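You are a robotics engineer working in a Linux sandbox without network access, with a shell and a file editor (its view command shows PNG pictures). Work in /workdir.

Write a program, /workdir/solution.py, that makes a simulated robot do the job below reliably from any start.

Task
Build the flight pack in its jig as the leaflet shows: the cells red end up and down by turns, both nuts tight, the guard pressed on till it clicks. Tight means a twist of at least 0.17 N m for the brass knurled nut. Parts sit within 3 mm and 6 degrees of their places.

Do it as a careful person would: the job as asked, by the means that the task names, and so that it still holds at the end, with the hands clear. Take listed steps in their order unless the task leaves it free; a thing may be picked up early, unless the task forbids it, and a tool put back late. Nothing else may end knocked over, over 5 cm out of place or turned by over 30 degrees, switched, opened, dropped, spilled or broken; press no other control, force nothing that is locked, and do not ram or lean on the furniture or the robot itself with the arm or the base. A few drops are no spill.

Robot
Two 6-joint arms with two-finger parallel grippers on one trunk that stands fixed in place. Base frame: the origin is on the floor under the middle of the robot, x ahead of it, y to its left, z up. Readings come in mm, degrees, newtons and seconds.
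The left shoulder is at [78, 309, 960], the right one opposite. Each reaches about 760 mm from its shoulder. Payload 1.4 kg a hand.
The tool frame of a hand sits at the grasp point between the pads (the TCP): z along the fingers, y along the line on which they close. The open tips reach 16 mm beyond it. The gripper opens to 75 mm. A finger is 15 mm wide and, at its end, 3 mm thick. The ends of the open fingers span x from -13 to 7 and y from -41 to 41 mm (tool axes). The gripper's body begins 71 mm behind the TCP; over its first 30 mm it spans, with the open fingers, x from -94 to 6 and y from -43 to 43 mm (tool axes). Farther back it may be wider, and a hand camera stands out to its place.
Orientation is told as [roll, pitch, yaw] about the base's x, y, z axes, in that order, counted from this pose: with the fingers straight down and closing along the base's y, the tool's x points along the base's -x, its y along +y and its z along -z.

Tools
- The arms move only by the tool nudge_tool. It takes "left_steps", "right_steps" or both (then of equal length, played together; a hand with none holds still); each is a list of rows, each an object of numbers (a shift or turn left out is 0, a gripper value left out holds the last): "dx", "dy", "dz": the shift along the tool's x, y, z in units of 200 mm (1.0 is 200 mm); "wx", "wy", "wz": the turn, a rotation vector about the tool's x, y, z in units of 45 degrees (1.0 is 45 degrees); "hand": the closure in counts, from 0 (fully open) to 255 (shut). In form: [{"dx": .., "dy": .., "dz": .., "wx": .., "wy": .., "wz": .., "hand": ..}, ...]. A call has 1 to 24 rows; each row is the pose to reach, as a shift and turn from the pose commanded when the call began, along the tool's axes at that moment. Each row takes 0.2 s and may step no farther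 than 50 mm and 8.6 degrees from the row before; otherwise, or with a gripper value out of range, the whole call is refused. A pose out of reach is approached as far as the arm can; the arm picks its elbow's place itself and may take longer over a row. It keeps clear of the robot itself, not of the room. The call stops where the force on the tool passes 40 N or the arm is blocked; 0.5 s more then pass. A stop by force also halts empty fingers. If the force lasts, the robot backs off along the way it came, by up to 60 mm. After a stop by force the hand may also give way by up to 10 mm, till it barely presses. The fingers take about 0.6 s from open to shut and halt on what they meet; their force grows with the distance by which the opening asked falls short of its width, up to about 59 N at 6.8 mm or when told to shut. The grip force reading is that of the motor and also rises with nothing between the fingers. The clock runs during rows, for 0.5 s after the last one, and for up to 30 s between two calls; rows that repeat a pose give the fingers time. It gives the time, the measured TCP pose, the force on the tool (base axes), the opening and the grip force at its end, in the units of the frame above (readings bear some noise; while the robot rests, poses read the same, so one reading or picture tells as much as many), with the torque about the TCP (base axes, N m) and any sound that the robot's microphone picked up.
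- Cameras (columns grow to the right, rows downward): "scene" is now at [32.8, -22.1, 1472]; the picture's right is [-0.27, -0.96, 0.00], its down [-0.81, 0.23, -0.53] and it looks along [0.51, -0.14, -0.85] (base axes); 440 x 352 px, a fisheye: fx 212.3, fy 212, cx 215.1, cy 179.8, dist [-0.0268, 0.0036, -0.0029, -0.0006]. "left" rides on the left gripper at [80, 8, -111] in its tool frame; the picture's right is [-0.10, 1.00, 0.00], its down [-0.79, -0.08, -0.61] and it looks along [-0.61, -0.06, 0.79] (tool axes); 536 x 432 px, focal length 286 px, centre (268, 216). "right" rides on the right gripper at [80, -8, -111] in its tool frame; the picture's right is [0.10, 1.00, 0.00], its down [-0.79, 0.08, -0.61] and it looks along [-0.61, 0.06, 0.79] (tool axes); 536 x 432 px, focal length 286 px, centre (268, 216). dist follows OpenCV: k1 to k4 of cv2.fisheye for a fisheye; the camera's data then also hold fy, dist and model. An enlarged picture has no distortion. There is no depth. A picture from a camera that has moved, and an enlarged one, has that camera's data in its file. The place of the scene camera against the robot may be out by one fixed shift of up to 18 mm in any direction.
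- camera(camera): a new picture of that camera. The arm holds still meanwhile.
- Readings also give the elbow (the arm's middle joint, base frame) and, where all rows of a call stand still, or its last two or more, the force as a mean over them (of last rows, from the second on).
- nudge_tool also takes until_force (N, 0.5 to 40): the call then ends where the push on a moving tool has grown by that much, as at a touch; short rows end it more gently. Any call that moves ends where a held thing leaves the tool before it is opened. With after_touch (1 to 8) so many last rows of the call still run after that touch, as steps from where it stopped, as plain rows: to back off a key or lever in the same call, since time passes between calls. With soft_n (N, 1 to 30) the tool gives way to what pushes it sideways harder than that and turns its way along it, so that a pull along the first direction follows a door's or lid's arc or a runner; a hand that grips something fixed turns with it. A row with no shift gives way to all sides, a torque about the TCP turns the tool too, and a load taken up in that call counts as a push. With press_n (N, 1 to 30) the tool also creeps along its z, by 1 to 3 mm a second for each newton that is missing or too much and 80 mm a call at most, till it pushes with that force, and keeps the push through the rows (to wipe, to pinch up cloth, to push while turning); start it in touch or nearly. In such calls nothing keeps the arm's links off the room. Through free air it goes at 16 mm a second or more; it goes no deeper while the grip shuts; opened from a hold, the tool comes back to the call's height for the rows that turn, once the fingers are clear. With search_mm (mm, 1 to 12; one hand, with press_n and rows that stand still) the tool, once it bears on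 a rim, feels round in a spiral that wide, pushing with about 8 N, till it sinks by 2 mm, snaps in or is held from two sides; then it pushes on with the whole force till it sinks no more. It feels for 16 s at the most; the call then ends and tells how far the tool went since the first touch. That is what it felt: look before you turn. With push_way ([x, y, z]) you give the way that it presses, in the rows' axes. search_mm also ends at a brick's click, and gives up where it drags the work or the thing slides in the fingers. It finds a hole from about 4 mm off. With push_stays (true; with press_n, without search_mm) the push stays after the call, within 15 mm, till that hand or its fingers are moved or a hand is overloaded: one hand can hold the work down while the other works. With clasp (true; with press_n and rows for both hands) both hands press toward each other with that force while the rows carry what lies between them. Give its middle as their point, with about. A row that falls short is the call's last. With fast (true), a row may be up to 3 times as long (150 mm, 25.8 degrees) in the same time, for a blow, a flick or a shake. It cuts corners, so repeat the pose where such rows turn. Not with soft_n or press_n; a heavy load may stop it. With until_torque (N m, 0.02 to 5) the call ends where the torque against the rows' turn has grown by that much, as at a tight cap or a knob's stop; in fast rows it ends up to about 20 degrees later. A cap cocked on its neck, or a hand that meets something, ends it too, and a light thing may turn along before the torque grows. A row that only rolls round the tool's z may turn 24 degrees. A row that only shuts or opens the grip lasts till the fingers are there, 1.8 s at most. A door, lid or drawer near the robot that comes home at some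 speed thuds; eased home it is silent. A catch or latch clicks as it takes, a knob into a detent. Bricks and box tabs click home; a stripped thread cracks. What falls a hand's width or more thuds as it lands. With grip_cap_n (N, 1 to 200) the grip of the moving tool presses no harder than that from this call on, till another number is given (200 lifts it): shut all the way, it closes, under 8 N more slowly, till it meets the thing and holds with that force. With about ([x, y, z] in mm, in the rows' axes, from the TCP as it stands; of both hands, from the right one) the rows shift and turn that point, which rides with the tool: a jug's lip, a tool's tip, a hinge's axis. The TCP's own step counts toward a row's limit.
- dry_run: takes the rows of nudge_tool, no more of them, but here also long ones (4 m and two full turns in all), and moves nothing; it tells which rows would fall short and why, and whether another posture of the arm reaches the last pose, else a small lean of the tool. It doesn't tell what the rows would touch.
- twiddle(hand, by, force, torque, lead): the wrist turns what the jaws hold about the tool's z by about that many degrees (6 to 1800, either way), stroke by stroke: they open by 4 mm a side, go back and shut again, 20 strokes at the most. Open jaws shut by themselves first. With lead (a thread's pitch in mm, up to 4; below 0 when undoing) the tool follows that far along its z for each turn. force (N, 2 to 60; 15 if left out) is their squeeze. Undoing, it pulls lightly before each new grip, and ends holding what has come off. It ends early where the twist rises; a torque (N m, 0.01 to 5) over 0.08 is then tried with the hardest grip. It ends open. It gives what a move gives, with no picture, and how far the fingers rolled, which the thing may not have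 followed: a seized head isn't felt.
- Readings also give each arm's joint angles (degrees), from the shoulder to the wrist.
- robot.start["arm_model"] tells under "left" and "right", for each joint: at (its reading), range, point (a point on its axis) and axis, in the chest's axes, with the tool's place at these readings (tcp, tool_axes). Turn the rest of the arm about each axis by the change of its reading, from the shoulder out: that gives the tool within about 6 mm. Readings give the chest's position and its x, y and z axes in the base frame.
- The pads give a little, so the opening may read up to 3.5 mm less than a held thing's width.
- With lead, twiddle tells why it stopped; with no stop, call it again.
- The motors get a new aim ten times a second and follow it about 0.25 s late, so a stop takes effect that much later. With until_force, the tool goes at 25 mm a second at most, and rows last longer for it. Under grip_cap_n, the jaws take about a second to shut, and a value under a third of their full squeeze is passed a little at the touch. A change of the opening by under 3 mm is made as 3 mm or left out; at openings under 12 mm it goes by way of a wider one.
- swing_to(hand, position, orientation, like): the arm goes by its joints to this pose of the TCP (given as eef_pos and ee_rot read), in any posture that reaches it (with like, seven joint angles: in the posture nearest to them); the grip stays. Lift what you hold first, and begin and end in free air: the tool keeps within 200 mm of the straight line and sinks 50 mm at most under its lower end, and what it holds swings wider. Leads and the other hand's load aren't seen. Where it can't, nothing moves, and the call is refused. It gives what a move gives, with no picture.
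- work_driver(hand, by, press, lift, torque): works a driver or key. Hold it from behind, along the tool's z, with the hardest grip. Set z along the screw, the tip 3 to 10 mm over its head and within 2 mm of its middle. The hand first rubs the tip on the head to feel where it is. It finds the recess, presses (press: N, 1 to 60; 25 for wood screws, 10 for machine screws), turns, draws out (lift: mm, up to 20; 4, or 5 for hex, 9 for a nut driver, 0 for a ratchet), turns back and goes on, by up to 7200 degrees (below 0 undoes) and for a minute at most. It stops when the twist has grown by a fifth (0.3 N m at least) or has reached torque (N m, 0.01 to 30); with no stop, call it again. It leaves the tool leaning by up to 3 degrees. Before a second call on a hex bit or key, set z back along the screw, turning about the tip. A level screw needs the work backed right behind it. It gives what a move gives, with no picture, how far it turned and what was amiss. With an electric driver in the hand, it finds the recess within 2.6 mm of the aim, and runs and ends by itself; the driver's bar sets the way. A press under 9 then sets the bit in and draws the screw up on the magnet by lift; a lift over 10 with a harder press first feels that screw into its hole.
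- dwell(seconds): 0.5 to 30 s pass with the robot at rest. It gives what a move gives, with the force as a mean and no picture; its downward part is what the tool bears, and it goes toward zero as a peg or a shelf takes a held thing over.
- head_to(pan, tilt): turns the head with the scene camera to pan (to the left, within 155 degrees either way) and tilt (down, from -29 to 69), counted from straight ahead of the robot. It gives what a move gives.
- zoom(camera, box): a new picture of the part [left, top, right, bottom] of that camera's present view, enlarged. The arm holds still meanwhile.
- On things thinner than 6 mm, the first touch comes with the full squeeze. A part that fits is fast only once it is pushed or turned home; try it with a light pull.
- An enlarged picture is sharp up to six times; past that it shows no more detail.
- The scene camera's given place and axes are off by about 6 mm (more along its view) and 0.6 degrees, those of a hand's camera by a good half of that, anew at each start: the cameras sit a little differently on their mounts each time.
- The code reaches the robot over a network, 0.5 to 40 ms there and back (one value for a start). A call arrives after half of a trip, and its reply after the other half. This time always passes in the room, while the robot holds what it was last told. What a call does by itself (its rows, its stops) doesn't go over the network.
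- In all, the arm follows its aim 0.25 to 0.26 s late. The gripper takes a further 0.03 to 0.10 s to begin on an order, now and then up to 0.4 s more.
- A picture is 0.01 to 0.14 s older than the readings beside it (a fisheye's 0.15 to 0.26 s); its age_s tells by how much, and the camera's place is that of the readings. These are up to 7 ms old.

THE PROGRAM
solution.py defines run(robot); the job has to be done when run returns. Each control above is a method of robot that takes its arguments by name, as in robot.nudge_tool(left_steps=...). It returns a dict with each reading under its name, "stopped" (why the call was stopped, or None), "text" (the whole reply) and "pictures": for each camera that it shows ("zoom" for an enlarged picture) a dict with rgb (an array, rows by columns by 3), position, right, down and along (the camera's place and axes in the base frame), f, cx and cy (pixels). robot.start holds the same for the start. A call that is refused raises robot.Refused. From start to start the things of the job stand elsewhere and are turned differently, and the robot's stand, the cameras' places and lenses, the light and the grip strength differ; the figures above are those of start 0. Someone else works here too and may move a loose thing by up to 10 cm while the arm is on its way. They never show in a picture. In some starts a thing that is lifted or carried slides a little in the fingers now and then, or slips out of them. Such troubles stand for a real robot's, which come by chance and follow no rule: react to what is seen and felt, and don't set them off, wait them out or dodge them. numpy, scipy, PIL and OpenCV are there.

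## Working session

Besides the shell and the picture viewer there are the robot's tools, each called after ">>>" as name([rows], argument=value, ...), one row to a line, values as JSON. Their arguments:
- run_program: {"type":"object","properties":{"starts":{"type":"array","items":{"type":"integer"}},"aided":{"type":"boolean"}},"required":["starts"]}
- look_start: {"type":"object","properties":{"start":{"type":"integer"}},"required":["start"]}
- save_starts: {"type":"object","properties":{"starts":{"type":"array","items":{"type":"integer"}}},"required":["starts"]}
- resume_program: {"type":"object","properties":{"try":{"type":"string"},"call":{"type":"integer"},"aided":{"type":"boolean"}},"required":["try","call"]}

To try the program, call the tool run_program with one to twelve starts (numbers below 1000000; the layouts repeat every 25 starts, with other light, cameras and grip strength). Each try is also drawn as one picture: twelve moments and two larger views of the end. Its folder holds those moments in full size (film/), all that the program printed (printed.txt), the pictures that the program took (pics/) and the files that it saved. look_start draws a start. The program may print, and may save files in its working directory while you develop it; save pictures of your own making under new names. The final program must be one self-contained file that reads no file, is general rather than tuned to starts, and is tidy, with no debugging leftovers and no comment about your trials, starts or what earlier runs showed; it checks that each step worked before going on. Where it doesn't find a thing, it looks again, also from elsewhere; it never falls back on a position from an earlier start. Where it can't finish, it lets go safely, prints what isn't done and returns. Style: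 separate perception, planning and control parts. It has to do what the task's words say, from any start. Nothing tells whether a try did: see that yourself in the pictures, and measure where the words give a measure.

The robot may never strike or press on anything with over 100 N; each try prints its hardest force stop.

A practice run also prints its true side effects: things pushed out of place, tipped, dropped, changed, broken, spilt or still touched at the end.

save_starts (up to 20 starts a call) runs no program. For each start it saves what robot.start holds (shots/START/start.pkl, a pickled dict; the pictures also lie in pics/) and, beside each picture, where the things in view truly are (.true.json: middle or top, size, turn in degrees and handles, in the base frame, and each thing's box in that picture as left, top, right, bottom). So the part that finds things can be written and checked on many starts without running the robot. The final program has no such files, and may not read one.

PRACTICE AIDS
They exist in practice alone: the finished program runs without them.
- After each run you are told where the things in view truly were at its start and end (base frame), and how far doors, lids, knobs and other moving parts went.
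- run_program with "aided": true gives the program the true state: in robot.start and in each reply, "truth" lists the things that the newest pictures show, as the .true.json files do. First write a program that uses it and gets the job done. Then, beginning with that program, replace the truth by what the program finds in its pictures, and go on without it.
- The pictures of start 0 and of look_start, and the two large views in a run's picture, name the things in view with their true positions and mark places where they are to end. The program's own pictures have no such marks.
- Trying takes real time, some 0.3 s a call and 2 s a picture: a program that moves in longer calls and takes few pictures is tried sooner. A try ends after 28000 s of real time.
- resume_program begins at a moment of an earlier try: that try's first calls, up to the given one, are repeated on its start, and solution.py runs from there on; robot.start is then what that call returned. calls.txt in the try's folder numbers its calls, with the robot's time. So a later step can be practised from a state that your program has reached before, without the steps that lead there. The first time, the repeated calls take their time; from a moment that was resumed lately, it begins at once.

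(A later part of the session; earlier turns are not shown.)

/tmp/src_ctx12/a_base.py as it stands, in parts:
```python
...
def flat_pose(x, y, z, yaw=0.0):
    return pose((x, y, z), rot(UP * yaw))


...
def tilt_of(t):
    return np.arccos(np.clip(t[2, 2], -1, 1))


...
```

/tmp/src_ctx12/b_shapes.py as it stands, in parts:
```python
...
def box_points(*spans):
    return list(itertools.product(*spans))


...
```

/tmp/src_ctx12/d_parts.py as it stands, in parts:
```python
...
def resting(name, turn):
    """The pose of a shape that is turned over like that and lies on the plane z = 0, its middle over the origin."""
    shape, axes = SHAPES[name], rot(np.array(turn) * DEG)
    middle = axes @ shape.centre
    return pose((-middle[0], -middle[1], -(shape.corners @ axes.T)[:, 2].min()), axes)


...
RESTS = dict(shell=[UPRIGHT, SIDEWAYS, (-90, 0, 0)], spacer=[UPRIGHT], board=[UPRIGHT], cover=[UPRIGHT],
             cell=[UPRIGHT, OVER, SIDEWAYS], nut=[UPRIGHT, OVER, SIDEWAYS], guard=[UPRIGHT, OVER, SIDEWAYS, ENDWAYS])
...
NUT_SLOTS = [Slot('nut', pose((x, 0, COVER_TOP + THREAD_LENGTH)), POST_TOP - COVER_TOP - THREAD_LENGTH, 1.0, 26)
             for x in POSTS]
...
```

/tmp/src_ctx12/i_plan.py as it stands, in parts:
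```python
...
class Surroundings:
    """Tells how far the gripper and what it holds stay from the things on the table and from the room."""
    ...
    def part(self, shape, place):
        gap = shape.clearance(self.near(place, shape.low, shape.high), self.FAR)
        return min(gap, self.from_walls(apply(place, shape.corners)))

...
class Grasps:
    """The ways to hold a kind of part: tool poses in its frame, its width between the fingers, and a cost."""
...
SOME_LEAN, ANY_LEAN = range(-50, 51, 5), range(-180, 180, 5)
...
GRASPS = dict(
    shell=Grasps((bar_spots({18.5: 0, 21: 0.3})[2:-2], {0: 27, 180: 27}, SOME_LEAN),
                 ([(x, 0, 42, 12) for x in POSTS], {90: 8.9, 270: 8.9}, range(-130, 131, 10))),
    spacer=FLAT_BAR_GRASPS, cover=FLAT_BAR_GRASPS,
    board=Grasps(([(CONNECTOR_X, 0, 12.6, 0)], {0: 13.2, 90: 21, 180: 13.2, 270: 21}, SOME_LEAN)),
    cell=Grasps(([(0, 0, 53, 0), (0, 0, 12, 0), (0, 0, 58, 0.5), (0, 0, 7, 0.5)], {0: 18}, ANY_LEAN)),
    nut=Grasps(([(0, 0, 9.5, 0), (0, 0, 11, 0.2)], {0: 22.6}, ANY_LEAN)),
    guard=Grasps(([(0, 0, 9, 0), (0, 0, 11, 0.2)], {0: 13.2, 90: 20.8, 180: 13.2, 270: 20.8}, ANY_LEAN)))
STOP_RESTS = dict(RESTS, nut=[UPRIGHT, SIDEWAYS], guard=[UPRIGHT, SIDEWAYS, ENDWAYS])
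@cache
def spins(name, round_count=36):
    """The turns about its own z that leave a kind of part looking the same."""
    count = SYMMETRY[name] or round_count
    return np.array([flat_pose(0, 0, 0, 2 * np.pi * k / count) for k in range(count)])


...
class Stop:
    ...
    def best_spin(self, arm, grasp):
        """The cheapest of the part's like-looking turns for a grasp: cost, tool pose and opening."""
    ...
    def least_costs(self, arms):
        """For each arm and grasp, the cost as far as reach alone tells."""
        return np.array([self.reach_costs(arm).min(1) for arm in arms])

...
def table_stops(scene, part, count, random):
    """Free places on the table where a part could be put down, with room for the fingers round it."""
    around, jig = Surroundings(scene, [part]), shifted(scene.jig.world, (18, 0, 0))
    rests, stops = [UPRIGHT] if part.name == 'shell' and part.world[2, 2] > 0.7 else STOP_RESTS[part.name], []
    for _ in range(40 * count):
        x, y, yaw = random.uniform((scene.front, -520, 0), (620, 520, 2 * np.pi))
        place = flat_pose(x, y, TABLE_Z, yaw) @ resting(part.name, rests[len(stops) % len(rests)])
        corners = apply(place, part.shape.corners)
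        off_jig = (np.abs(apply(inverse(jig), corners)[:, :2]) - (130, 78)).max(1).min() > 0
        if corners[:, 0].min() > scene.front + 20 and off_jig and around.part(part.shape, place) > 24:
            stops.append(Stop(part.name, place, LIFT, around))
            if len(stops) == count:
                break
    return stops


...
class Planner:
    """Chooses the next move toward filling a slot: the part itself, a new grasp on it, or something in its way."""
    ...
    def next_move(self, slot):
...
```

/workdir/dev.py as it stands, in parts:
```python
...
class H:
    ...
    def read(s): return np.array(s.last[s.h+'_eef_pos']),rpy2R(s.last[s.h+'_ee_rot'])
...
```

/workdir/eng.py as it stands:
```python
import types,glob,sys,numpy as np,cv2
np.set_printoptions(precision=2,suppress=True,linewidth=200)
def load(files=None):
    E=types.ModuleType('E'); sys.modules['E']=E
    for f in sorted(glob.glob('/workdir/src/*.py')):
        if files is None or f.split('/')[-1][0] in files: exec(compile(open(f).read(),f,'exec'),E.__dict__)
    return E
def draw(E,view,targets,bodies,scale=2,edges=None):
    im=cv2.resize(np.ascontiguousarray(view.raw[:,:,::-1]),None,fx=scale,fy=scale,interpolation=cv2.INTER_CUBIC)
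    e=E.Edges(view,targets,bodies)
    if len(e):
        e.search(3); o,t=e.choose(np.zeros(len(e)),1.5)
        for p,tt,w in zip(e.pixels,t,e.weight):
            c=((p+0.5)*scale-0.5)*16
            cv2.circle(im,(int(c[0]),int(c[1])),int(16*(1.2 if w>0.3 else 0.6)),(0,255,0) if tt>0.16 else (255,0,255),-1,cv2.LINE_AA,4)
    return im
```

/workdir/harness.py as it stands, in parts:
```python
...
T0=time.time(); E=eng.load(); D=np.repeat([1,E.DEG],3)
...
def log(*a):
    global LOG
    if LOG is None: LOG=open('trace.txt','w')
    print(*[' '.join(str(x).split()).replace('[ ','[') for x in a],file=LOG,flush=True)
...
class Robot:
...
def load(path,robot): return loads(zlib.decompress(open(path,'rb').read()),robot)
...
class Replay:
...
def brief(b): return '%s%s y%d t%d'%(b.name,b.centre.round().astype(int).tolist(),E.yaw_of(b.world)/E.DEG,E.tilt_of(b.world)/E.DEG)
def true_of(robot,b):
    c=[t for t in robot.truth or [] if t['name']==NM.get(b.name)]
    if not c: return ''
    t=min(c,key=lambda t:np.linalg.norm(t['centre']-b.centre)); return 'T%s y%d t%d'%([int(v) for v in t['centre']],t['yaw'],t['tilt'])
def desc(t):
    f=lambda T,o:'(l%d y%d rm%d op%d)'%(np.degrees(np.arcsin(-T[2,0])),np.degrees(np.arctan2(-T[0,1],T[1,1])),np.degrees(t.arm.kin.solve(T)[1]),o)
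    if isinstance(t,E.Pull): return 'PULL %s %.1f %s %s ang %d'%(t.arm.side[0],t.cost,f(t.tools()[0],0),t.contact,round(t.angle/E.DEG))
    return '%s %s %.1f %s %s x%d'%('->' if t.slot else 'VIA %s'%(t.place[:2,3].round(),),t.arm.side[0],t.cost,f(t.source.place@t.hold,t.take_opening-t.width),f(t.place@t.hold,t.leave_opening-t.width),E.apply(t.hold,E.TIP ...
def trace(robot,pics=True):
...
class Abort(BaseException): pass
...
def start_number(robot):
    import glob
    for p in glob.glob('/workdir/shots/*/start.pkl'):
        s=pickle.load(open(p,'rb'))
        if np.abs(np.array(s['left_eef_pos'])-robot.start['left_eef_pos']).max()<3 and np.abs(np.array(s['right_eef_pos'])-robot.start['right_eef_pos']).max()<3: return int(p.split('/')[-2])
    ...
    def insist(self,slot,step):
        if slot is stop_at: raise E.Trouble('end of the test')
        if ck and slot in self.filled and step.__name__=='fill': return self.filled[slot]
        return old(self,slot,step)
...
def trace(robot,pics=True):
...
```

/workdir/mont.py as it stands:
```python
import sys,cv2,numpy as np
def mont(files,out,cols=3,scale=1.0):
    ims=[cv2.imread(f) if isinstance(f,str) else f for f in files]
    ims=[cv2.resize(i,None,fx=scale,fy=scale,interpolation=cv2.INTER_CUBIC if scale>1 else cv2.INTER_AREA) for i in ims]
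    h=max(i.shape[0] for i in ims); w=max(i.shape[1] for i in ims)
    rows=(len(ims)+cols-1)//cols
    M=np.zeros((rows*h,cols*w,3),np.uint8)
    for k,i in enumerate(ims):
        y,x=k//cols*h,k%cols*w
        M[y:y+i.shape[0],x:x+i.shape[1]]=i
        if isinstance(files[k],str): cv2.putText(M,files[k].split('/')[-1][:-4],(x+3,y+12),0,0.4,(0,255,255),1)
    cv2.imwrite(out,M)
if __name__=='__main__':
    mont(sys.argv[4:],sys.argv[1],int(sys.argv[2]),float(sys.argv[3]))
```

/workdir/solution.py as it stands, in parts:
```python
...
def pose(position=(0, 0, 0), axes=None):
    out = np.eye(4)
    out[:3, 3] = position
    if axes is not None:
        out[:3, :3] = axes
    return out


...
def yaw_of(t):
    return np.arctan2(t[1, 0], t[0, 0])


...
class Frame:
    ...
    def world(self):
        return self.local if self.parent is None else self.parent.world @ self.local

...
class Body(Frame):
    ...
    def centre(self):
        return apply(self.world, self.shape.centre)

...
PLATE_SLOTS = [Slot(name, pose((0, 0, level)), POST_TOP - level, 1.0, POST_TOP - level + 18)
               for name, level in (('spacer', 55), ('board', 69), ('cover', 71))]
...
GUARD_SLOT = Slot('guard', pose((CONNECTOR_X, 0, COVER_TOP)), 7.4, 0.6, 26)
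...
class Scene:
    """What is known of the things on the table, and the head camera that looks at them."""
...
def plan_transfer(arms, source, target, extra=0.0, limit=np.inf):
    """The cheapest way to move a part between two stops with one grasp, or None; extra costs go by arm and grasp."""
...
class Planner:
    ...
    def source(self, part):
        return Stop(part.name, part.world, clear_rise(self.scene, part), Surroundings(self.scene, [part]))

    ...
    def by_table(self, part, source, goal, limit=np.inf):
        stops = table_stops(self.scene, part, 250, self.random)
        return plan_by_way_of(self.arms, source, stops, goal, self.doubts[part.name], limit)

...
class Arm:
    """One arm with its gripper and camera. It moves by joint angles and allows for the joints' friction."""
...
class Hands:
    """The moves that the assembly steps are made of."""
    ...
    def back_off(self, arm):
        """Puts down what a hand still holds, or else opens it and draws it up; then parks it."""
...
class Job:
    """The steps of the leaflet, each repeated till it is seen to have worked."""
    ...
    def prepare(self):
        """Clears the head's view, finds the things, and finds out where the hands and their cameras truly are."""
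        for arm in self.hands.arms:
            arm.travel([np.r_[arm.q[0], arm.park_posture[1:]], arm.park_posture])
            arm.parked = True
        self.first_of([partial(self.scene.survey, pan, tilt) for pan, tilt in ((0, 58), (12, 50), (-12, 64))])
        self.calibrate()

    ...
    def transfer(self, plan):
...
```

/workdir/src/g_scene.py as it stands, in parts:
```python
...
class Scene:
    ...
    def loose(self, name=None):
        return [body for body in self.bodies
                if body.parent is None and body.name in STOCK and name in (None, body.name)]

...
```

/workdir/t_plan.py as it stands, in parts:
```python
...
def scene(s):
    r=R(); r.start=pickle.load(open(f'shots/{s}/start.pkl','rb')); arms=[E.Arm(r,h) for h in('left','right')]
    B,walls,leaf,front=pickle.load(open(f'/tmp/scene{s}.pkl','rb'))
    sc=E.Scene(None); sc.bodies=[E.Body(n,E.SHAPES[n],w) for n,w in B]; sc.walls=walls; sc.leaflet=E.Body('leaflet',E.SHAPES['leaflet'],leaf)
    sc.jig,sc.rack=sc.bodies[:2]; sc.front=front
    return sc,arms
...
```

```bash
cd /workdir; grep -n -E "^(LEAST_|TIP|LIFT|REGRASP|FULL_OPEN|FINGERS_DOWN)" src/*.py; cat > /tmp/t_f2.py <<'E'
import sys,glob; sys.path.insert(0,'/workdir')
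from harness import *
J=load('runs/054_start38/ck_%04d.pkl'%int([l.split()[-1] for l in open('runs/054_start38/trace.txt') if l.startswith('== fill guard')][0]),Replay([]))
g=J.scene.loose('guard')[0]; arms=J.hands.arms; G=E.GRASPS['guard']; print(J.scene.front,len(G.holds))
E.STOP_RESTS['guard']=E.RESTS['guard']
stops=E.table_stops(J.scene,g,250,np.random.default_rng(0))
there=np.array([s.least_costs(arms) for s in stops]); full=None
rest=np.arange(len(stops))%4
for a in range(4):
    for b in range(a+1,4):
        c=there[rest==a].min(0)+there[rest==b].min(0)
        ok=np.argwhere(np.isfinite(c))
        print(a,b,len(ok),[(int(s),int(k//288),int(k%288//72*90),int(k%72*5-180),round(float(c[s,k]),1),int(np.isfinite(there[rest==a][:,s,k]).sum()),int(np.isfinite(there[rest==b][:,s,k]).sum())) for s,k in ok][:12])
        for s,k in ok[:6]:
            r=[]
            for x in(a,b):
                i=np.flatnonzero(rest==x); i=i[there[i,s,k].argmin()]; r.append(round(float(stops[i].best_spin(arms[s],k)[0]),1))
            print('   ',r,end='')
        print()
E
python3 /tmp/t_f2.py
```

```text
src/a_base.py:27:FINGERS_DOWN = np.diag([-1.0, 1.0, -1.0])
src/i_plan.py:1:TIP = np.array([0.0, 0.0, 10.0])
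src/i_plan.py:2:TIP_CORNERS = np.array([[6.2, 0, 16], [-5.8, 0, 16], [-26.5, 0, -12.8]])
src/i_plan.py:3:FULL_OPENING = 75.0
src/i_plan.py:4:LEAST_ROOM = 5 * DEG
src/i_plan.py:5:LEAST_GAP = 1.2
src/i_plan.py:6:LIFT = 30.0
src/i_plan.py:7:REGRASP_COST = 3.0
363.65015017450935 576
0 1 0 []

0 2 0 []

0 3 8 [(0, 1, 0, -50, 4.0, 43, 10), (0, 1, 0, 40, 4.0, 10, 17), (0, 1, 180, -50, 4.0, 43, 10), (0, 1, 180, 40, 4.0, 10, 17), (1, 1, 0, -50, 4.0, 29, 8), (1, 1, 0, 40, 4.0, 6, 16), (1, 1, 180, -50, 4.0, 29, 8), (1, 1, 180, 40, 4.0, 6, 16)]
    [2.7, inf]    [2.1, 2.7]    [2.7, inf]    [2.1, 2.7]    [2.7, 2.5]    [2.1, 2.7]
1 2 0 []

1 3 0 []

2 3 0 []
```

```bash
cd /workdir; cat > /tmp/t_flip.py <<'E'
import sys,glob; sys.path.insert(0,'/workdir')
from harness import *
name=sys.argv[1]; N=int(sys.argv[2])
def ck(run):
    n=[l.split()[-1] for l in open(run+'/trace.txt') if l.startswith('== fill '+name)][-1 if name=='nut' else 0]
    return '%s/ck_%04d.pkl'%(run,int(n))
rnd=np.random.default_rng(3); slot=E.GUARD_SLOT if name=='guard' else E.NUT_SLOTS[1]
rests=E.RESTS[name][1:]
for run in ('runs/054_start38','runs/054_start69'):
    for k in range(N):
        J=load(ck(run),Replay([])); g=J.scene.loose(name)[0]; jig=J.scene.jig.centre
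        J.planner=E.Planner(J.scene,J.hands.arms)
        if k==0: print(run,jig)
        rest=rests[k%len(rests)]
        while 1:
            xy=jig[:2]+rnd.uniform((-150,-200),(30,400))
            g.local=E.flat_pose(*xy,E.TABLE_Z,rnd.uniform(0,6.28))@E.resting(name,rest)
            if E.Surroundings(J.scene,[g]).part(g.shape,g.world)>12: break
        out=[brief(g)]; t=time.time()
        for step in range(7):
            try: p=J.planner.next_move(slot)
            except E.Trouble as e: out.append(str(e)); break
            out.append(desc(p).replace('.0','').replace(' op18','')+' t%d'%(E.tilt_of(p.place)/E.DEG))
            if p.slot: break
            g.local=p.place
        print(' | '.join(out),'%.0fs'%(time.time()-t),flush=True)
E
python3 /tmp/t_flip.py nut 4
python3 - <<'E'
p='/workdir/src/i_plan.py'; s=open(p).read()
old=s[s.index("    nut=Grasps("):s.index("@cache\ndef spins")]
s=s.replace(old,'''    nut=Grasps(([(0, 0, 9.5, 0), (0, 0, 11, 0.2), (0, 0, 3.2, 3)], {0: 22.6}, ANY_LEAN)),
    guard=Grasps(([(0, 0, 9, 0), (0, 0, 11, 0.2), (0, 0, 4, 2)], {0: 13.2, 90: 20.8, 180: 13.2, 270: 20.8}, ANY_LEAN),
                 (box_points([0], (-3.4, 3.4), (4, 10.1), [2]), {90: 20.8, 270: 20.8}, ANY_LEAN)))


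''')
s=s.replace('STOP_RESTS[part.name]','RESTS[part.name]')
open(p,'w').write(s)
E
grep -n STOP_RESTS src/*.py; echo after; (python3 /tmp/t_flip.py nut 8 > /tmp/f1.txt &  python3 /tmp/t_flip.py guard 9 > /tmp/f2.txt; wait); cat /tmp/f1.txt /tmp/f2.txt
```

```text
runs/054_start38 [555.2 -36.3 747.3]
nut[421, -94, 747] y-71 t180 | no way to move the nut 1s
nut[510, -180, 752] y155 t89 | VIA [ 480 -103] r 8.6 (l15 y65 rm25) (l15 y122 rm21) x0 t89 | -> r 5.2 (l44 y-57 rm19) (l-45 y-90 rm16) x0 t0 1s
nut[491, -140, 747] y-95 t180 | no way to move the nut 1s
nut[426, -2, 752] y-174 t89 | VIA [454 168] l 8.2 (l4 y-84 rm24) (l4 y66 rm32) x0 t89 | -> r 5.1 (l49 y66 rm27) (l-40 y-90 rm15) x0 t0 1s
runs/054_start69 [524.9   5.0 747.4]
nut[442, -140, 747] y-122 t180 | no way to move the nut 1s
nut[429, 250, 752] y-100 t89 | -> l 6.8 (l49 y-10 rm23) (l-40 y-160 rm4) x0 t0 0s
nut[414, 303, 747] y-123 t180 | no way to move the nut 1s
nut[401, 224, 752] y105 t89 | VIA [366 182] l 7.9 (l0 y15 rm36) (l0 y-87 rm42) x0 t89 | -> r 4.9 (l50 y92 rm30) (l-40 y139 rm18) x0 t0 1s
after
runs/054_start38 [555.2 -36.3 747.3]
nut[421, -94, 747] y-71 t180 | VIA [413 212] l 15.8 (l49 y-11 rm34) (l-40 y91 rm38) x0 t89 | -> r 5.1 (l49 y91 rm19) (l-40 y-90 rm15) x0 t0 1s
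nut[510, -180, 752] y155 t89 | VIA [ 398 -512] r 8.6 (l15 y65 rm25) (l15 y66 rm20) x0 t89 | -> r 5.2 (l44 y-113 rm18) (l-45 y-90 rm16) x0 t0 1s
nut[491, -140, 747] y-95 t180 | VIA [413 212] l 15.8 (l49 y-35 rm25) (l-39 y91 rm38) x0 t89 | -> r 5.1 (l49 y91 rm19) (l-40 y-90 rm15) x0 t0 2s
nut[426, -2, 752] y-174 t89 | VIA [429  52] l 8.2 (l4 y-84 rm24) (l4 y45 rm26) x0 t89 | -> r 5.1 (l49 y45 rm45) (l-40 y-90 rm15) x0 t0 2s
nut[473, -182, 747] y-122 t180 | VIA [413 212] l 15.8 (l49 y-52 rm22) (l-40 y91 rm38) x0 t89 | -> r 5.1 (l49 y91 rm19) (l-40 y-90 rm15) x0 t0 1s
nut[459, 209, 752] y-100 t89 | VIA [454 179] l 8.1 (l0 y-10 rm26) (l0 y54 rm31) x0 t89 | -> r 5.1 (l49 y54 rm27) (l-40 y-90 rm15) x0 t0 2s
nut[445, 262, 747] y-123 t180 | VIA [413 212] l 15.8 (l49 y6 rm28) (l-40 y91 rm38) x0 t89 | -> r 5.1 (l49 y91 rm19) (l-40 y-90 rm15) x0 t0 1s
nut[432, 183, 752] y105 t89 | VIA [429  52] l 8.1 (l0 y15 rm30) (l0 y-134 rm24) x0 t89 | -> r 5.1 (l49 y45 rm45) (l-40 y-90 rm15) x0 t0 2s
runs/054_start69 [524.9   5.0 747.4]
nut[407, 253, 747] y-89 t180 | VIA [366 182] l 15.6 (l49 y40 rm35) (l-40 y92 rm31) x0 t89 | -> r 4.9 (l50 y92 rm30) (l-40 y139 rm18) x0 t0 2s
nut[441, -144, 752] y69 t89 | VIA [ 371 -512] r 8.3 (l0 y-20 rm26) (l0 y66 rm25) x0 t89 | -> r 5 (l45 y-113 rm20) (l-45 y139 rm19) x0 t0 2s
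nut[413, 320, 747] y45 t179 | VIA [366 182] l 15.6 (l49 y-24 rm25) (l-39 y92 rm31) x0 t89 | -> r 4.9 (l49 y92 rm30) (l-40 y139 rm18) x0 t0 2s
nut[428, 101, 752] y-54 t89 | -> r 4.9 (l50 y35 rm38) (l-40 y139 rm18) x0 t0 0s
nut[397, 93, 747] y-167 t180 | VIA [366 182] l 15.6 (l50 y-17 rm31) (l-40 y92 rm31) x0 t90 | -> r 4.9 (l50 y92 rm30) (l-40 y139 rm18) x0 t0 2s
nut[470, -72, 752] y-93 t89 | -> r 4.9 (l50 y-3 rm45) (l-40 y139 rm18) x0 t0 0s
nut[445, 33, 747] y-32 t180 | VIA [366 182] l 15.6 (l49 y27 rm34) (l-40 y92 rm31) x0 t89 | -> r 4.9 (l50 y92 rm30) (l-40 y139 rm18) x0 t0 2s
nut[446, 14, 752] y125 t89 | VIA [372 -21] l 8 (l-5 y-144 rm16) (l-4 y-11 rm21) x0 t89 | -> r 4.9 (l49 y-11 rm42) (l-40 y139 rm18) x0 t0 2s
runs/054_start38 [555.2 -36.2 747.3]
guard[421, -94, 747] y-71 t180 | VIA [425 210] l 18.8 (l50 y-71 rm37) (l-40 y70 rm28) x0 t89 | -> r 8.7 (l49 y70 rm24) (l-39 y-89 rm14) x0 t0 1s
guard[510, -180, 747] y155 t89 | VIA [ 400 -319] r 16.1 (l15 y65 rm26 op17) (l15 y65 rm45 op17) x0 t89 | -> r 10.7 (l-34 y65 rm25 op17) (l55 y0 rm37 op7) x0 t0 2s
guard[491, -140, 750] y-95 t89 | -> r 8.5 (l-34 y-95 rm17) (l54 y90 rm16) x0 t0 0s
guard[426, -1, 747] y-174 t179 | VIA [425 210] l 18.8 (l49 y5 rm41) (l-39 y70 rm28) x0 t89 | -> r 8.7 (l49 y70 rm24) (l-39 y-89 rm14) x0 t0 1s
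guard[473, -182, 747] y-122 t89 | VIA [ 400 -506] r 13.7 (l50 y-32 rm45 op17) (l-40 y66 rm31 op17) x0 t0 | -> r 3.1 (l30 y-113 rm28 op17) (l30 y0 rm18 op7) x0 t0 1s
guard[459, 209, 750] y-100 t89 | -> r 8.9 (l49 y79 rm14) (l-39 y-89 rm14) x0 t0 0s
guard[445, 262, 747] y-123 t180 | VIA [425 210] l 18.8 (l50 y56 rm39) (l-40 y70 rm28) x0 t89 | -> r 8.7 (l49 y70 rm24) (l-39 y-89 rm14) x0 t0 1s
guard[432, 183, 747] y105 t89 | VIA [466 433] l 15.5 (l0 y15 rm30 op17) (l0 y-74 rm30 op17) x0 t89 | -> l 10.5 (l-34 y-74 rm24 op17) (l55 y0 rm22 op7) x0 t0 2s
guard[438, 212, 750] y-89 t89 | -> r 9.1 (l50 y90 rm13) (l-39 y-89 rm14) x0 t0 1s
runs/054_start69 [524.8   5.1 747.4]
guard[477, 358, 747] y74 t180 | VIA [377 -10] l 21.2 (l50 y-15 rm39 op17) (l-39 y-141 rm24 op17) x0 t89 | VIA [368 285] l 15.7 (l0 y38 rm25 op17) (l0 y97 rm27 op17) x0 t90 | -> l 10.7 (l-39 y97 rm44 op17) (l50 y0 rm29 op7) x0 t0 4s
guard[441, -144, 747] y69 t89 | VIA [377 -10] r 16 (l5 y-20 rm29 op17) (l5 y38 rm23 op17) x0 t89 | VIA [368 285] l 15.7 (l0 y38 rm25 op17) (l0 y97 rm27 op17) x0 t89 | -> l 10.7 (l-39 y97 rm44 op17) (l50 y0 rm29 op7) x0 t0 4s
guard[413, 320, 750] y45 t89 | VIA [373 183] l 10.5 (l0 y45 rm37) (l0 y-127 rm20) x0 t89 | -> l 7.5 (l-34 y-127 rm39) (l54 y-90 rm21) x0 t0 2s
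guard[428, 101, 747] y-54 t180 | VIA [371 228] l 17.7 (l50 y-54 rm40) (l-40 y-79 rm24) x0 t89 | -> l 7.5 (l-34 y100 rm32) (l54 y-90 rm21) x0 t0 2s
guard[397, 94, 747] y-167 t89 | VIA [380  20] l 13.3 (l50 y-77 rm44 op17) (l-40 y74 rm20 op17) x0 t0 | -> r 2.9 (l30 y74 rm38 op17) (l30 y0 rm19 op11) x0 t0 1s
guard[470, -72, 750] y-93 t89 | -> r 8.8 (l-34 y-93 rm9 op12) (l55 y89 rm23) x0 t0 0s
guard[445, 33, 747] y-32 t180 | VIA [371 228] l 17.7 (l50 y-32 rm48) (l-40 y-79 rm24) x0 t89 | -> l 7.5 (l-34 y100 rm32) (l54 y-90 rm21) x0 t0 2s
guard[446, 14, 747] y125 t89 | VIA [377 -10] l 15.8 (l-5 y-144 rm17 op17) (l-5 y-141 rm28 op17) x0 t89 | VIA [368 285] l 15.7 (l0 y38 rm25 op17) (l0 y97 rm27 op17) x0 t89 | -> l 10.7 (l-39 y97 rm44 op17) (l50 y0 rm29 op7) x0 t0 4s
guard[461, -139, 750] y-163 t89 | -> r 10.1 (l49 y16 rm38) (l-40 y-90 rm7) x0 t0 1s
```

```bash
cd /workdir
cat > flip_test.py <<'E'
import sys; sys.path.insert(0,'/workdir')
from harness import *
CASES={1:('guard',[E.OVER]),11:('guard',[E.SIDEWAYS]),8:('nut',[E.OVER,E.SIDEWAYS]),16:('nut',[E.OVER,E.OVER])}
def mess(J,name,rest):
    rnd=np.random.default_rng(5); arms=J.hands.arms; R=E.resting(name,rest)
    def step(slot):
        parts=J.scene.loose(name)
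        def done(place): return abs(place[2,2]-R[2,2])<0.3 and abs(abs(place[2,0])-abs(R[2,0]))<0.3 and (name=='nut' or rest!=E.SIDEWAYS or place[0,2]<-0.8)
        part=min(parts,key=lambda p:p.world[2,2])
        if done(part.world): return part
        src=J.planner.source(part); goals=[s for s in E.table_stops(J.scene,part,400,rnd) if done(s.place) and abs(s.place[1,3]-J.scene.jig.centre[1])<300]
        plans=[p for p in (E.plan_transfer(arms,src,g) for g in goals[:40]) if p]
        if not plans:
            goals.sort(key=lambda g:-np.isfinite(g.least_costs(arms)).sum())
            plans=[p for p in (J.planner.by_table(part,src,g) for g in goals[:4]) if p]
        plan=min(plans,key=lambda p:p.cost); plan.part=part; log('MESS',brief(part),desc(plan),'t%d'%(E.tilt_of(plan.place)/E.DEG))
        J.transfer(plan)
    part=J.insist(E.GUARD_SLOT if name=='guard' else E.NUT_SLOTS[1],step)
    log('MESSED',brief(part),true_of(J.robot,part))
    part.local=E.flat_pose(*part.centre[:2],E.TABLE_Z,E.yaw_of(part.world))
    J.scene.stale=True
    return part
def run(robot):
    name,rests=CASES[start_number(robot)]
    robot=Robot(robot); trace(robot,True)
    def say(*a): print(*a); log('## PRINT',*a)
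    E.print=say
    old=E.Arm.nudge
    def nudge(self,rows,**k):
        if time.time()-T0>1200: raise Abort
        return old(self,rows,**k)
    E.Arm.nudge=nudge
    board=E.PLATE_SLOTS[1]; board.local=E.pose((0,0,54.8)); board.entry=93-54.8; board.rise=board.entry+18
    E.GUARD_SLOT.local=E.pose((E.CONNECTOR_X,0,66.8))
    J=E.Job(robot)
    try:
        J.prepare(); J.insist(E.SHELL_SLOT,J.fill)
        if name=='guard':
            J.insist(board,J.fill); mess(J,name,rests[0])
            for arm in J.hands.arms: arm.clicks=0
            oldp=E.Hands.press_till_click
            def press(self,arm,seat):
                oldp(self,arm,seat); print('pressed, clicks',arm.clicks,'height %.1f'%seat.height); arm.clicks=1
            E.Hands.press_till_click=press
            J.insist(E.GUARD_SLOT,J.fill)
        else:
            for slot,rest in zip(E.NUT_SLOTS,rests):
                part=mess(J,name,rest); where=part.centre; loose=E.Scene.loose
                onward=E.Planner.onward
                def only(self,parts,slot):
                    if len(parts)>1: parts=[max(parts,key=lambda p:np.linalg.norm(p.centre-other))]
                    return onward(self,parts,slot)
                others=[p for p in J.scene.loose(name) if p is not part]; other=others[0].centre if others else None
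                E.Planner.onward=only; J.insist(slot,J.fill); E.Planner.onward=onward; print('nut on',robot.n)
        for arm in J.hands.arms: J.hands.back_off(arm)
    except E.Trouble as t: print('Stopped',t)
    except Abort: print('aborted')
    except Exception: print(traceback.format_exc())
    robot.camera(camera='scene'); print('calls',robot.n,'real %d'%(time.time()-T0))
E
cp flip_test.py solution.py; python3 -c "import solution"; python3 - <<'E'
import sys; sys.path.insert(0,'/workdir')
from flip_test import *
J=load('runs/054_start38/ck_%04d.pkl'%int([l.split()[-1] for l in open('runs/054_start38/trace.txt') if l.startswith('== fill nut')][0]),Replay([]))
J.planner=E.Planner(J.scene,J.hands.arms)
import flip_test,harness
flip_test.log=print; flip_test.true_of=lambda *a:''
def tr(plan): plan.part.local=plan.place
J.transfer=tr
for n,r in(('guard',E.OVER),('guard',E.SIDEWAYS),('nut',E.OVER),('nut',E.SIDEWAYS)):
    J.scene.stale=False; t=time.time(); mess(J,n,r); print(time.time()-t)
E
rm -f trace.txt
```

```text
MESS guard[544, 304, 747] y86 t0 VIA [397.0 159.0] l 17.6 (l15 y-3 rm23 op17) (l14 y-25 rm43 op17) x0 t0
MESS guard[397, 159, 747] y64 t0 VIA [ 417.0 -190.0] l 15.5 (l-39 y-115 rm34 op18) (l50 y-79 rm26 op18) x0 t89
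MESS guard[416, -183, 750] y56 t89 VIA [414.0 115.0] r 7.2 (l-40 y-79 rm35 op18) (l49 y17 rm34 op18) x0 t179
MESSED guard[414, 115, 747] y17 t179 
6.051843881607056
MESS guard[414, 115, 747] y17 t0 VIA [481.0 342.0] l 10.3 (l0 y-72 rm29 op17) (l0 y98 rm30 op17) x0 t0
MESS guard[481, 342, 747] y-171 t0 VIA [474.0 338.0] l 10.2 (l0 y-81 rm30 op17) (l0 y-87 rm31 op17) x0 t0
MESS guard[474, 338, 747] y-177 t0 VIA [418.0 378.0] l 10.2 (l0 y2 rm24 op18) (l0 y15 rm33 op18) x0 t0
MESS guard[418, 378, 747] y-164 t0 VIA [488.0 391.0] l 10.2 (l0 y-74 rm37 op17) (l0 y-81 rm28 op17) x0 t0
MESS guard[488, 391, 747] y-171 t0 VIA [455.0 349.0] l 10.2 (l0 y-81 rm28 op17) (l0 y81 rm33 op17) x0 t0
MESS guard[455, 349, 747] y-8 t0 VIA [490.0 391.0] l 10.3 (l-4 y-98 rm20 op17) (l-4 y-97 rm16 op17) x0 t0
MESS guard[490, 391, 747] y-7 t0 VIA [477.0 344.0] l 10.3 (l-4 y-97 rm16 op17) (l-4 y-94 rm25 op17) x0 t0
MESS guard[477, 344, 747] y-4 t0 VIA [453.0 415.0] l 10.3 (l-4 y-94 rm25 op17) (l-4 y-91 rm18 op17) x0 t0
MESS guard[453, 415, 747] y-1 t0 VIA [401.0 -56.0] l 8.1 (l49 y88 rm31 op17) (l-39 y-165 rm14 op17) x0 t89
MESSED guard[394, -58, 747] y104 t89 
19.324825525283813
MESS nut[440, 69, 747] y0 t0 VIA [ 483.0 -302.0] r 15.3 (l49 y-19 rm22 op18) (l-40 y91 rm23 op18) x0 t89
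MESS nut[483, -296, 752] y-178 t89 VIA [ 456.0 -118.0] r 7.6 (l-40 y-88 rm21 op18) (l50 y-2 rm45 op18) x0 t180
MESSED nut[456, -118, 747] y-22 t180 
4.154170274734497
MESS nut[467, 19, 747] y0 t0 VIA [ 395.0 -244.0] r 4.6 (l49 y9 rm39 op18) (l-39 y-75 rm32 op18) x0 t89
MESS nut[397, -250, 752] y-165 t89 VIA [ 449.0 -160.0] r 0.0 (l0 y-75 rm41 op18) (l0 y-65 rm31 op18) x0 t90
MESS nut[452, -166, 752] y-155 t90 VIA [ 468.0 -160.0] r 0.0 (l0 y114 rm28 op18) (l0 y91 rm27 op18) x0 t90
MESS nut[468, -166, 752] y-178 t90 VIA [ 449.0 -295.0] r 0.0 (l0 y91 rm27 op18) (l0 y98 rm25 op18) x0 t90
MESS nut[450, -301, 752] y-171 t90 VIA [ 444.0 -308.0] r 0.0 (l0 y98 rm25 op18) (l0 y71 rm35 op18) x0 t90
MESS nut[442, -314, 752] y161 t90 VIA [ 467.0 -286.0] r 0.0 (l0 y71 rm35 op18) (l0 y-42 rm29 op18) x0 t90
MESS nut[462, -281, 752] y47 t90 VIA [ 410.0 -126.0] r 0.0 (l0 y-42 rm29 op18) (l0 y85 rm33 op18) x0 t90
MESS nut[410, -133, 752] y175 t90 VIA [ 431.0 -309.0] r 0.0 (l0 y85 rm33 op18) (l0 y65 rm37 op18) x0 t90
MESS nut[429, -315, 752] y155 t90 VIA [ 452.0 -330.0] r 0.0 (l0 y65 rm37 op18) (l0 y-60 rm33 op18) x0 t90
MESS nut[449, -324, 752] y29 t90 VIA [ 480.0 -241.0] r 0.0 (l0 y-60 rm33 op18) (l0 y86 rm29 op18) x0 t90
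MESS nut[479, -248, 752] y176 t90 VIA [ 414.0 -185.0] r 0.0 (l0 y-93 rm23 op18) (l0 y95 rm37 op18) x0 t90
MESS nut[413, -178, 752] y5 t90 VIA [ 469.0 -302.0] r 0.0 (l0 y95 rm37 op18) (l0 y-31 rm25 op18) x0 t90
MESS nut[475, -306, 752] y-121 t90 VIA [ 428.0 -231.0] r 0.0 (l0 y-31 rm25 op18) (l0 y-24 rm31 op18) x0 t90
MESS nut[434, -233, 752] y-114 t90 VIA [ 451.0 -238.0] r 0.0 (l0 y-24 rm31 op18) (l0 y12 rm26 op18) x0 t90
MESS nut[458, -236, 752] y-77 t90 VIA [ 417.0 -191.0] r 0.0 (l0 y12 rm26 op18) (l0 y8 rm30 op18) x0 t90
MESS nut[423, -190, 752] y-81 t90 VIA [ 422.0 -261.0] r 0.0 (l0 y8 rm30 op18) (l0 y-37 rm34 op18) x0 t90
Traceback (most recent call last):
  File "<stdin>", line 10, in <module>
  File "/workdir/flip_test.py", line 18, in mess
    part=J.insist(E.GUARD_SLOT if name=='guard' else E.NUT_SLOTS[1],step)
  File "/workdir/src/m_job.py", line 59, in insist
    raise Trouble(f'the {slot.name} could not be finished')
E.Trouble: the nut could not be finished
```

```bash
cd /workdir; python3 - <<'E'
s=open('flip_test.py').read()
s=s.replace('''        def done(place): return abs(place[2,2]-R[2,2])<0.3 and abs(abs(place[2,0])-abs(R[2,0]))<0.3 and (name=='nut' or rest!=E.SIDEWAYS or place[0,2]<-0.8)
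        part=min(parts,key=lambda p:p.world[2,2])
        if done(part.world): return part
''','''        def like(place): return abs(place[2,2]-R[2,2])<0.3 and (name=='nut' or abs(abs(place[2,0])-abs(R[2,0]))<0.3)
        def away(place): return like(place) and (name=='nut' or rest!=E.SIDEWAYS or place[0,2]<-0.8)
        part=min(parts,key=lambda p:round(p.world[2,2]))
        if away(part.world): return part
        done=away if like(part.world) else like
''')
open('flip_test.py','w').write(s)
E
cp flip_test.py solution.py; python3 - <<'E'
import sys; sys.path.insert(0,'/workdir')
from flip_test import *
import flip_test
flip_test.log=print; flip_test.true_of=lambda *a:''
for n,r in(('guard',E.SIDEWAYS),('nut',E.SIDEWAYS)):
    J=load('runs/054_start69/ck_%04d.pkl'%int([l.split()[-1] for l in open('runs/054_start69/trace.txt') if l.startswith('== fill nut')][0]),Replay([]))
    J.planner=E.Planner(J.scene,J.hands.arms)
    def tr(plan): plan.part.local=plan.place
    J.transfer=tr
    J.scene.stale=False; t=time.time(); mess(J,n,r); print(time.time()-t)
E
rm -f trace.txt
```

```text
MESS guard[465, 382, 747] y72 t0 VIA [376.0 109.0] l 7.7 (l50 y-17 rm39 op17) (l-40 y-121 rm31 op17) x0 t89
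MESS guard[372, 103, 747] y-31 t89 VIA [371.0 217.0] l 2.2 (l0 y58 rm33 op17) (l0 y35 rm43 op17) x0 t89
MESSED guard[365, 213, 747] y-54 t89 
0.29253554344177246
MESS nut[409, 299, 747] y0 t0 VIA [400.0 110.0] l 4.9 (l49 y30 rm25 op18) (l-39 y-131 rm35 op18) x0 t89
MESSED nut[395, 105, 752] y138 t89 
0.2798891067504883
```

>>> run_program(starts=[1,11,8,16], aided=true)

```text
start 1: the program ran to its end; ended at 671 s after 568 calls; force stops 0; side effects: none; picture: runs/056_start1/film.png
truly, at the start (base frame, mm): cell shell middle [388.0, -329.0, 786.0], turned -90.0 degrees; lithium cell middle [478.0, 164.0, 776.0], turned -90.0 degrees; lithium cell middle [478.0, 216.0, 776.0], turned -90.0 degrees; lithium cell middle [534.0, 113.0, 776.0], turned -90.0 degrees; lithium cell middle [534.0, 216.0, 776.0], turned -90.0 degrees; lithium cell middle [478.0, 112.0, 776.0], turned -90.0 degrees; orange spacer frame middle [456.0, -311.0, 745.0], turned -90.0 degrees; green contact board middle [623.0, -288.0, 750.0], turned -31.0 degrees; blue pack cover middle [398.0, -81.0, 745.0], turned -68.0 degrees; brass knurled nut middle [428.0, 72.0, 746.0], turned 86.0 degrees; brass knurled nut middle [413.0, 194.0, 746.0], turned -107.0 degrees; red connector guard middle [446.0, 288.0, 747.0], turned -82.0 degrees
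truly, at the end (base frame, mm): cell shell middle [526.0, -70.0, 792.0], turned -90.0 degrees; lithium cell middle [478.0, 164.0, 776.0], turned -90.0 degrees; lithium cell middle [478.0, 216.0, 776.0], turned -90.0 degrees; lithium cell middle [534.0, 113.0, 776.0], turned -90.0 degrees; lithium cell middle [534.0, 216.0, 776.0], turned -90.0 degrees; lithium cell middle [478.0, 112.0, 776.0], turned -90.0 degrees; lithium cell middle [534.0, 164.0, 776.0], turned -90.0 degrees; orange spacer frame middle [456.0, -311.0, 745.0], turned -90.0 degrees; green contact board middle [526.0, -69.0, 811.0], turned -90.0 degrees; blue pack cover middle [404.0, -81.0, 745.0], turned -68.0 degrees; brass knurled nut middle [428.0, 72.0, 746.0], turned 86.0 degrees; brass knurled nut middle [413.0, 194.0, 746.0], turned -107.0 degrees; red connector guard middle [389.0, -216.0, 750.0], turned 89.0 degrees; flight pack leaflet middle [730.0, -52.0, 885.0], turned -88.0 degrees
guard: the guard lies another way round than it seemed
guard: the guard lies another way round than it seemed
guard: the guard lies another way round than it seemed
guard: the guard does not enter its seat
guard: no place to put the guard down
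guard: no place to put the guard down
guard: no place to put the guard down
aborted
calls 568 real 1204

start 11: the program ran to its end; ended at 712 s after 570 calls; force stops 0; side effects: pack guard is still touched; picture: runs/056_start11/film.png
truly, at the start (base frame, mm): cell shell middle [362.0, 33.0, 786.0], turned -102.0 degrees; lithium cell middle [442.0, 341.0, 776.0], turned -90.0 degrees; lithium cell middle [442.0, 393.0, 776.0], turned -90.0 degrees; lithium cell middle [498.0, 289.0, 776.0], turned -90.0 degrees; lithium cell middle [498.0, 393.0, 776.0], turned -90.0 degrees; lithium cell middle [442.0, 289.0, 776.0], turned -90.0 degrees; lithium cell middle [498.0, 341.0, 776.0], turned -90.0 degrees; orange spacer frame middle [420.0, -134.0, 745.0], turned -90.0 degrees; green contact board middle [582.0, -182.0, 758.0], turned -163.0 degrees; blue pack cover middle [617.0, -143.0, 745.0], turned -57.0 degrees; brass knurled nut middle [435.0, 219.0, 746.0], turned -67.0 degrees; brass knurled nut middle [347.0, 268.0, 746.0], turned 51.0 degrees; red connector guard middle [528.0, 459.0, 747.0], turned 144.0 degrees
truly, at the end (base frame, mm): cell shell middle [490.0, 106.0, 792.0], turned -90.0 degrees; lithium cell middle [498.0, 289.0, 776.0], turned -90.0 degrees; orange spacer frame middle [420.0, -134.0, 745.0], turned -90.0 degrees; green contact board middle [491.0, 106.0, 811.0], turned -90.0 degrees; blue pack cover middle [617.0, -143.0, 745.0], turned -57.0 degrees; red connector guard middle [492.0, 78.0, 836.0], turned -90.0 degrees; flight pack leaflet middle [731.0, 98.0, 885.0], turned -89.0 degrees
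guard: the guard does not enter its seat
guard: the guard lies another way round than it seemed
guard: the guard lies another way round than it seemed
aborted
calls 570 real 1201

start 8: the program ran to its end; ended at 551 s after 415 calls; force stops 0; side effects: none; picture: runs/056_start8/film.png
truly, at the start (base frame, mm): cell shell middle [414.0, -160.0, 786.0], turned -80.0 degrees; lithium cell middle [478.0, 376.0, 776.0], turned -90.0 degrees; lithium cell middle [478.0, 428.0, 776.0], turned -90.0 degrees; lithium cell middle [534.0, 324.0, 776.0], turned -90.0 degrees; lithium cell middle [534.0, 428.0, 776.0], turned -90.0 degrees; lithium cell middle [478.0, 324.0, 776.0], turned -90.0 degrees; lithium cell middle [534.0, 376.0, 776.0], turned -90.0 degrees; orange spacer frame middle [457.0, -19.0, 745.0], turned -90.0 degrees; green contact board middle [419.0, 66.0, 758.0], turned 147.0 degrees; blue pack cover middle [633.0, -166.0, 745.0], turned 23.0 degrees; brass knurled nut middle [442.0, 181.0, 746.0], turned 58.0 degrees; brass knurled nut middle [429.0, 250.0, 746.0], turned -98.0 degrees
truly, at the end (base frame, mm): cell shell middle [526.0, 141.0, 792.0], turned -90.0 degrees; lithium cell middle [478.0, 376.0, 776.0], turned -90.0 degrees; lithium cell middle [478.0, 428.0, 776.0], turned -90.0 degrees; lithium cell middle [534.0, 324.0, 776.0], turned -90.0 degrees; lithium cell middle [534.0, 428.0, 776.0], turned -90.0 degrees; lithium cell middle [478.0, 324.0, 776.0], turned -90.0 degrees; lithium cell middle [534.0, 376.0, 776.0], turned -90.0 degrees; orange spacer frame middle [457.0, -19.0, 745.0], turned -90.0 degrees; green contact board middle [389.0, 80.0, 750.0], turned 97.0 degrees; blue pack cover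 middle [633.0, -166.0, 745.0], turned 23.0 degrees; brass knurled nut middle [526.0, 216.0, 838.0], turned 127.0 degrees; brass knurled nut middle [526.0, 66.0, 838.0], turned -118.0 degrees
nut on 306
nut on 411
calls 415 real 931

start 16: the program ran to its end; ended at 548 s after 398 calls; force stops 0; side effects: none; picture: runs/056_start16/film.png
truly, at the start (base frame, mm): cell shell middle [377.0, 170.0, 786.0], turned -60.0 degrees; lithium cell middle [442.0, 341.0, 776.0], turned -90.0 degrees; lithium cell middle [442.0, 393.0, 776.0], turned -90.0 degrees; lithium cell middle [498.0, 289.0, 776.0], turned -90.0 degrees; lithium cell middle [498.0, 393.0, 776.0], turned -90.0 degrees; lithium cell middle [442.0, 289.0, 776.0], turned -90.0 degrees; lithium cell middle [498.0, 341.0, 776.0], turned -90.0 degrees; orange spacer frame middle [378.0, -103.0, 745.0], turned 134.0 degrees; green contact board middle [433.0, -47.0, 755.0], turned -175.0 degrees; blue pack cover middle [597.0, -164.0, 745.0], turned -33.0 degrees; brass knurled nut middle [383.0, 279.0, 746.0], turned -89.0 degrees; brass knurled nut middle [341.0, 372.0, 746.0], turned -67.0 degrees; red connector guard middle [375.0, 336.0, 747.0], turned -14.0 degrees
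truly, at the end (base frame, mm): 
nut: the nut lies another way round than it seemed
nut on 291
nut: the shell has left the jig
nut: the shell has left the jig
nut: the shell has left the jig
nut: the shell has left the jig
nut: the shell has left the jig
nut: the shell has left the jig
nut: the shell has left the jig
nut: the shell has left the jig
nut: the shell has left the jig
nut: the shell has left the jig
nut: the shell has left the jig
nut: the shell has left the jig
nut: the shell has left the jig
nut: the shell has left the jig
nut: the shell has left the jig
nut: the shell has left the jig
Stopped the nut could not be finished
calls 398 real 901
```

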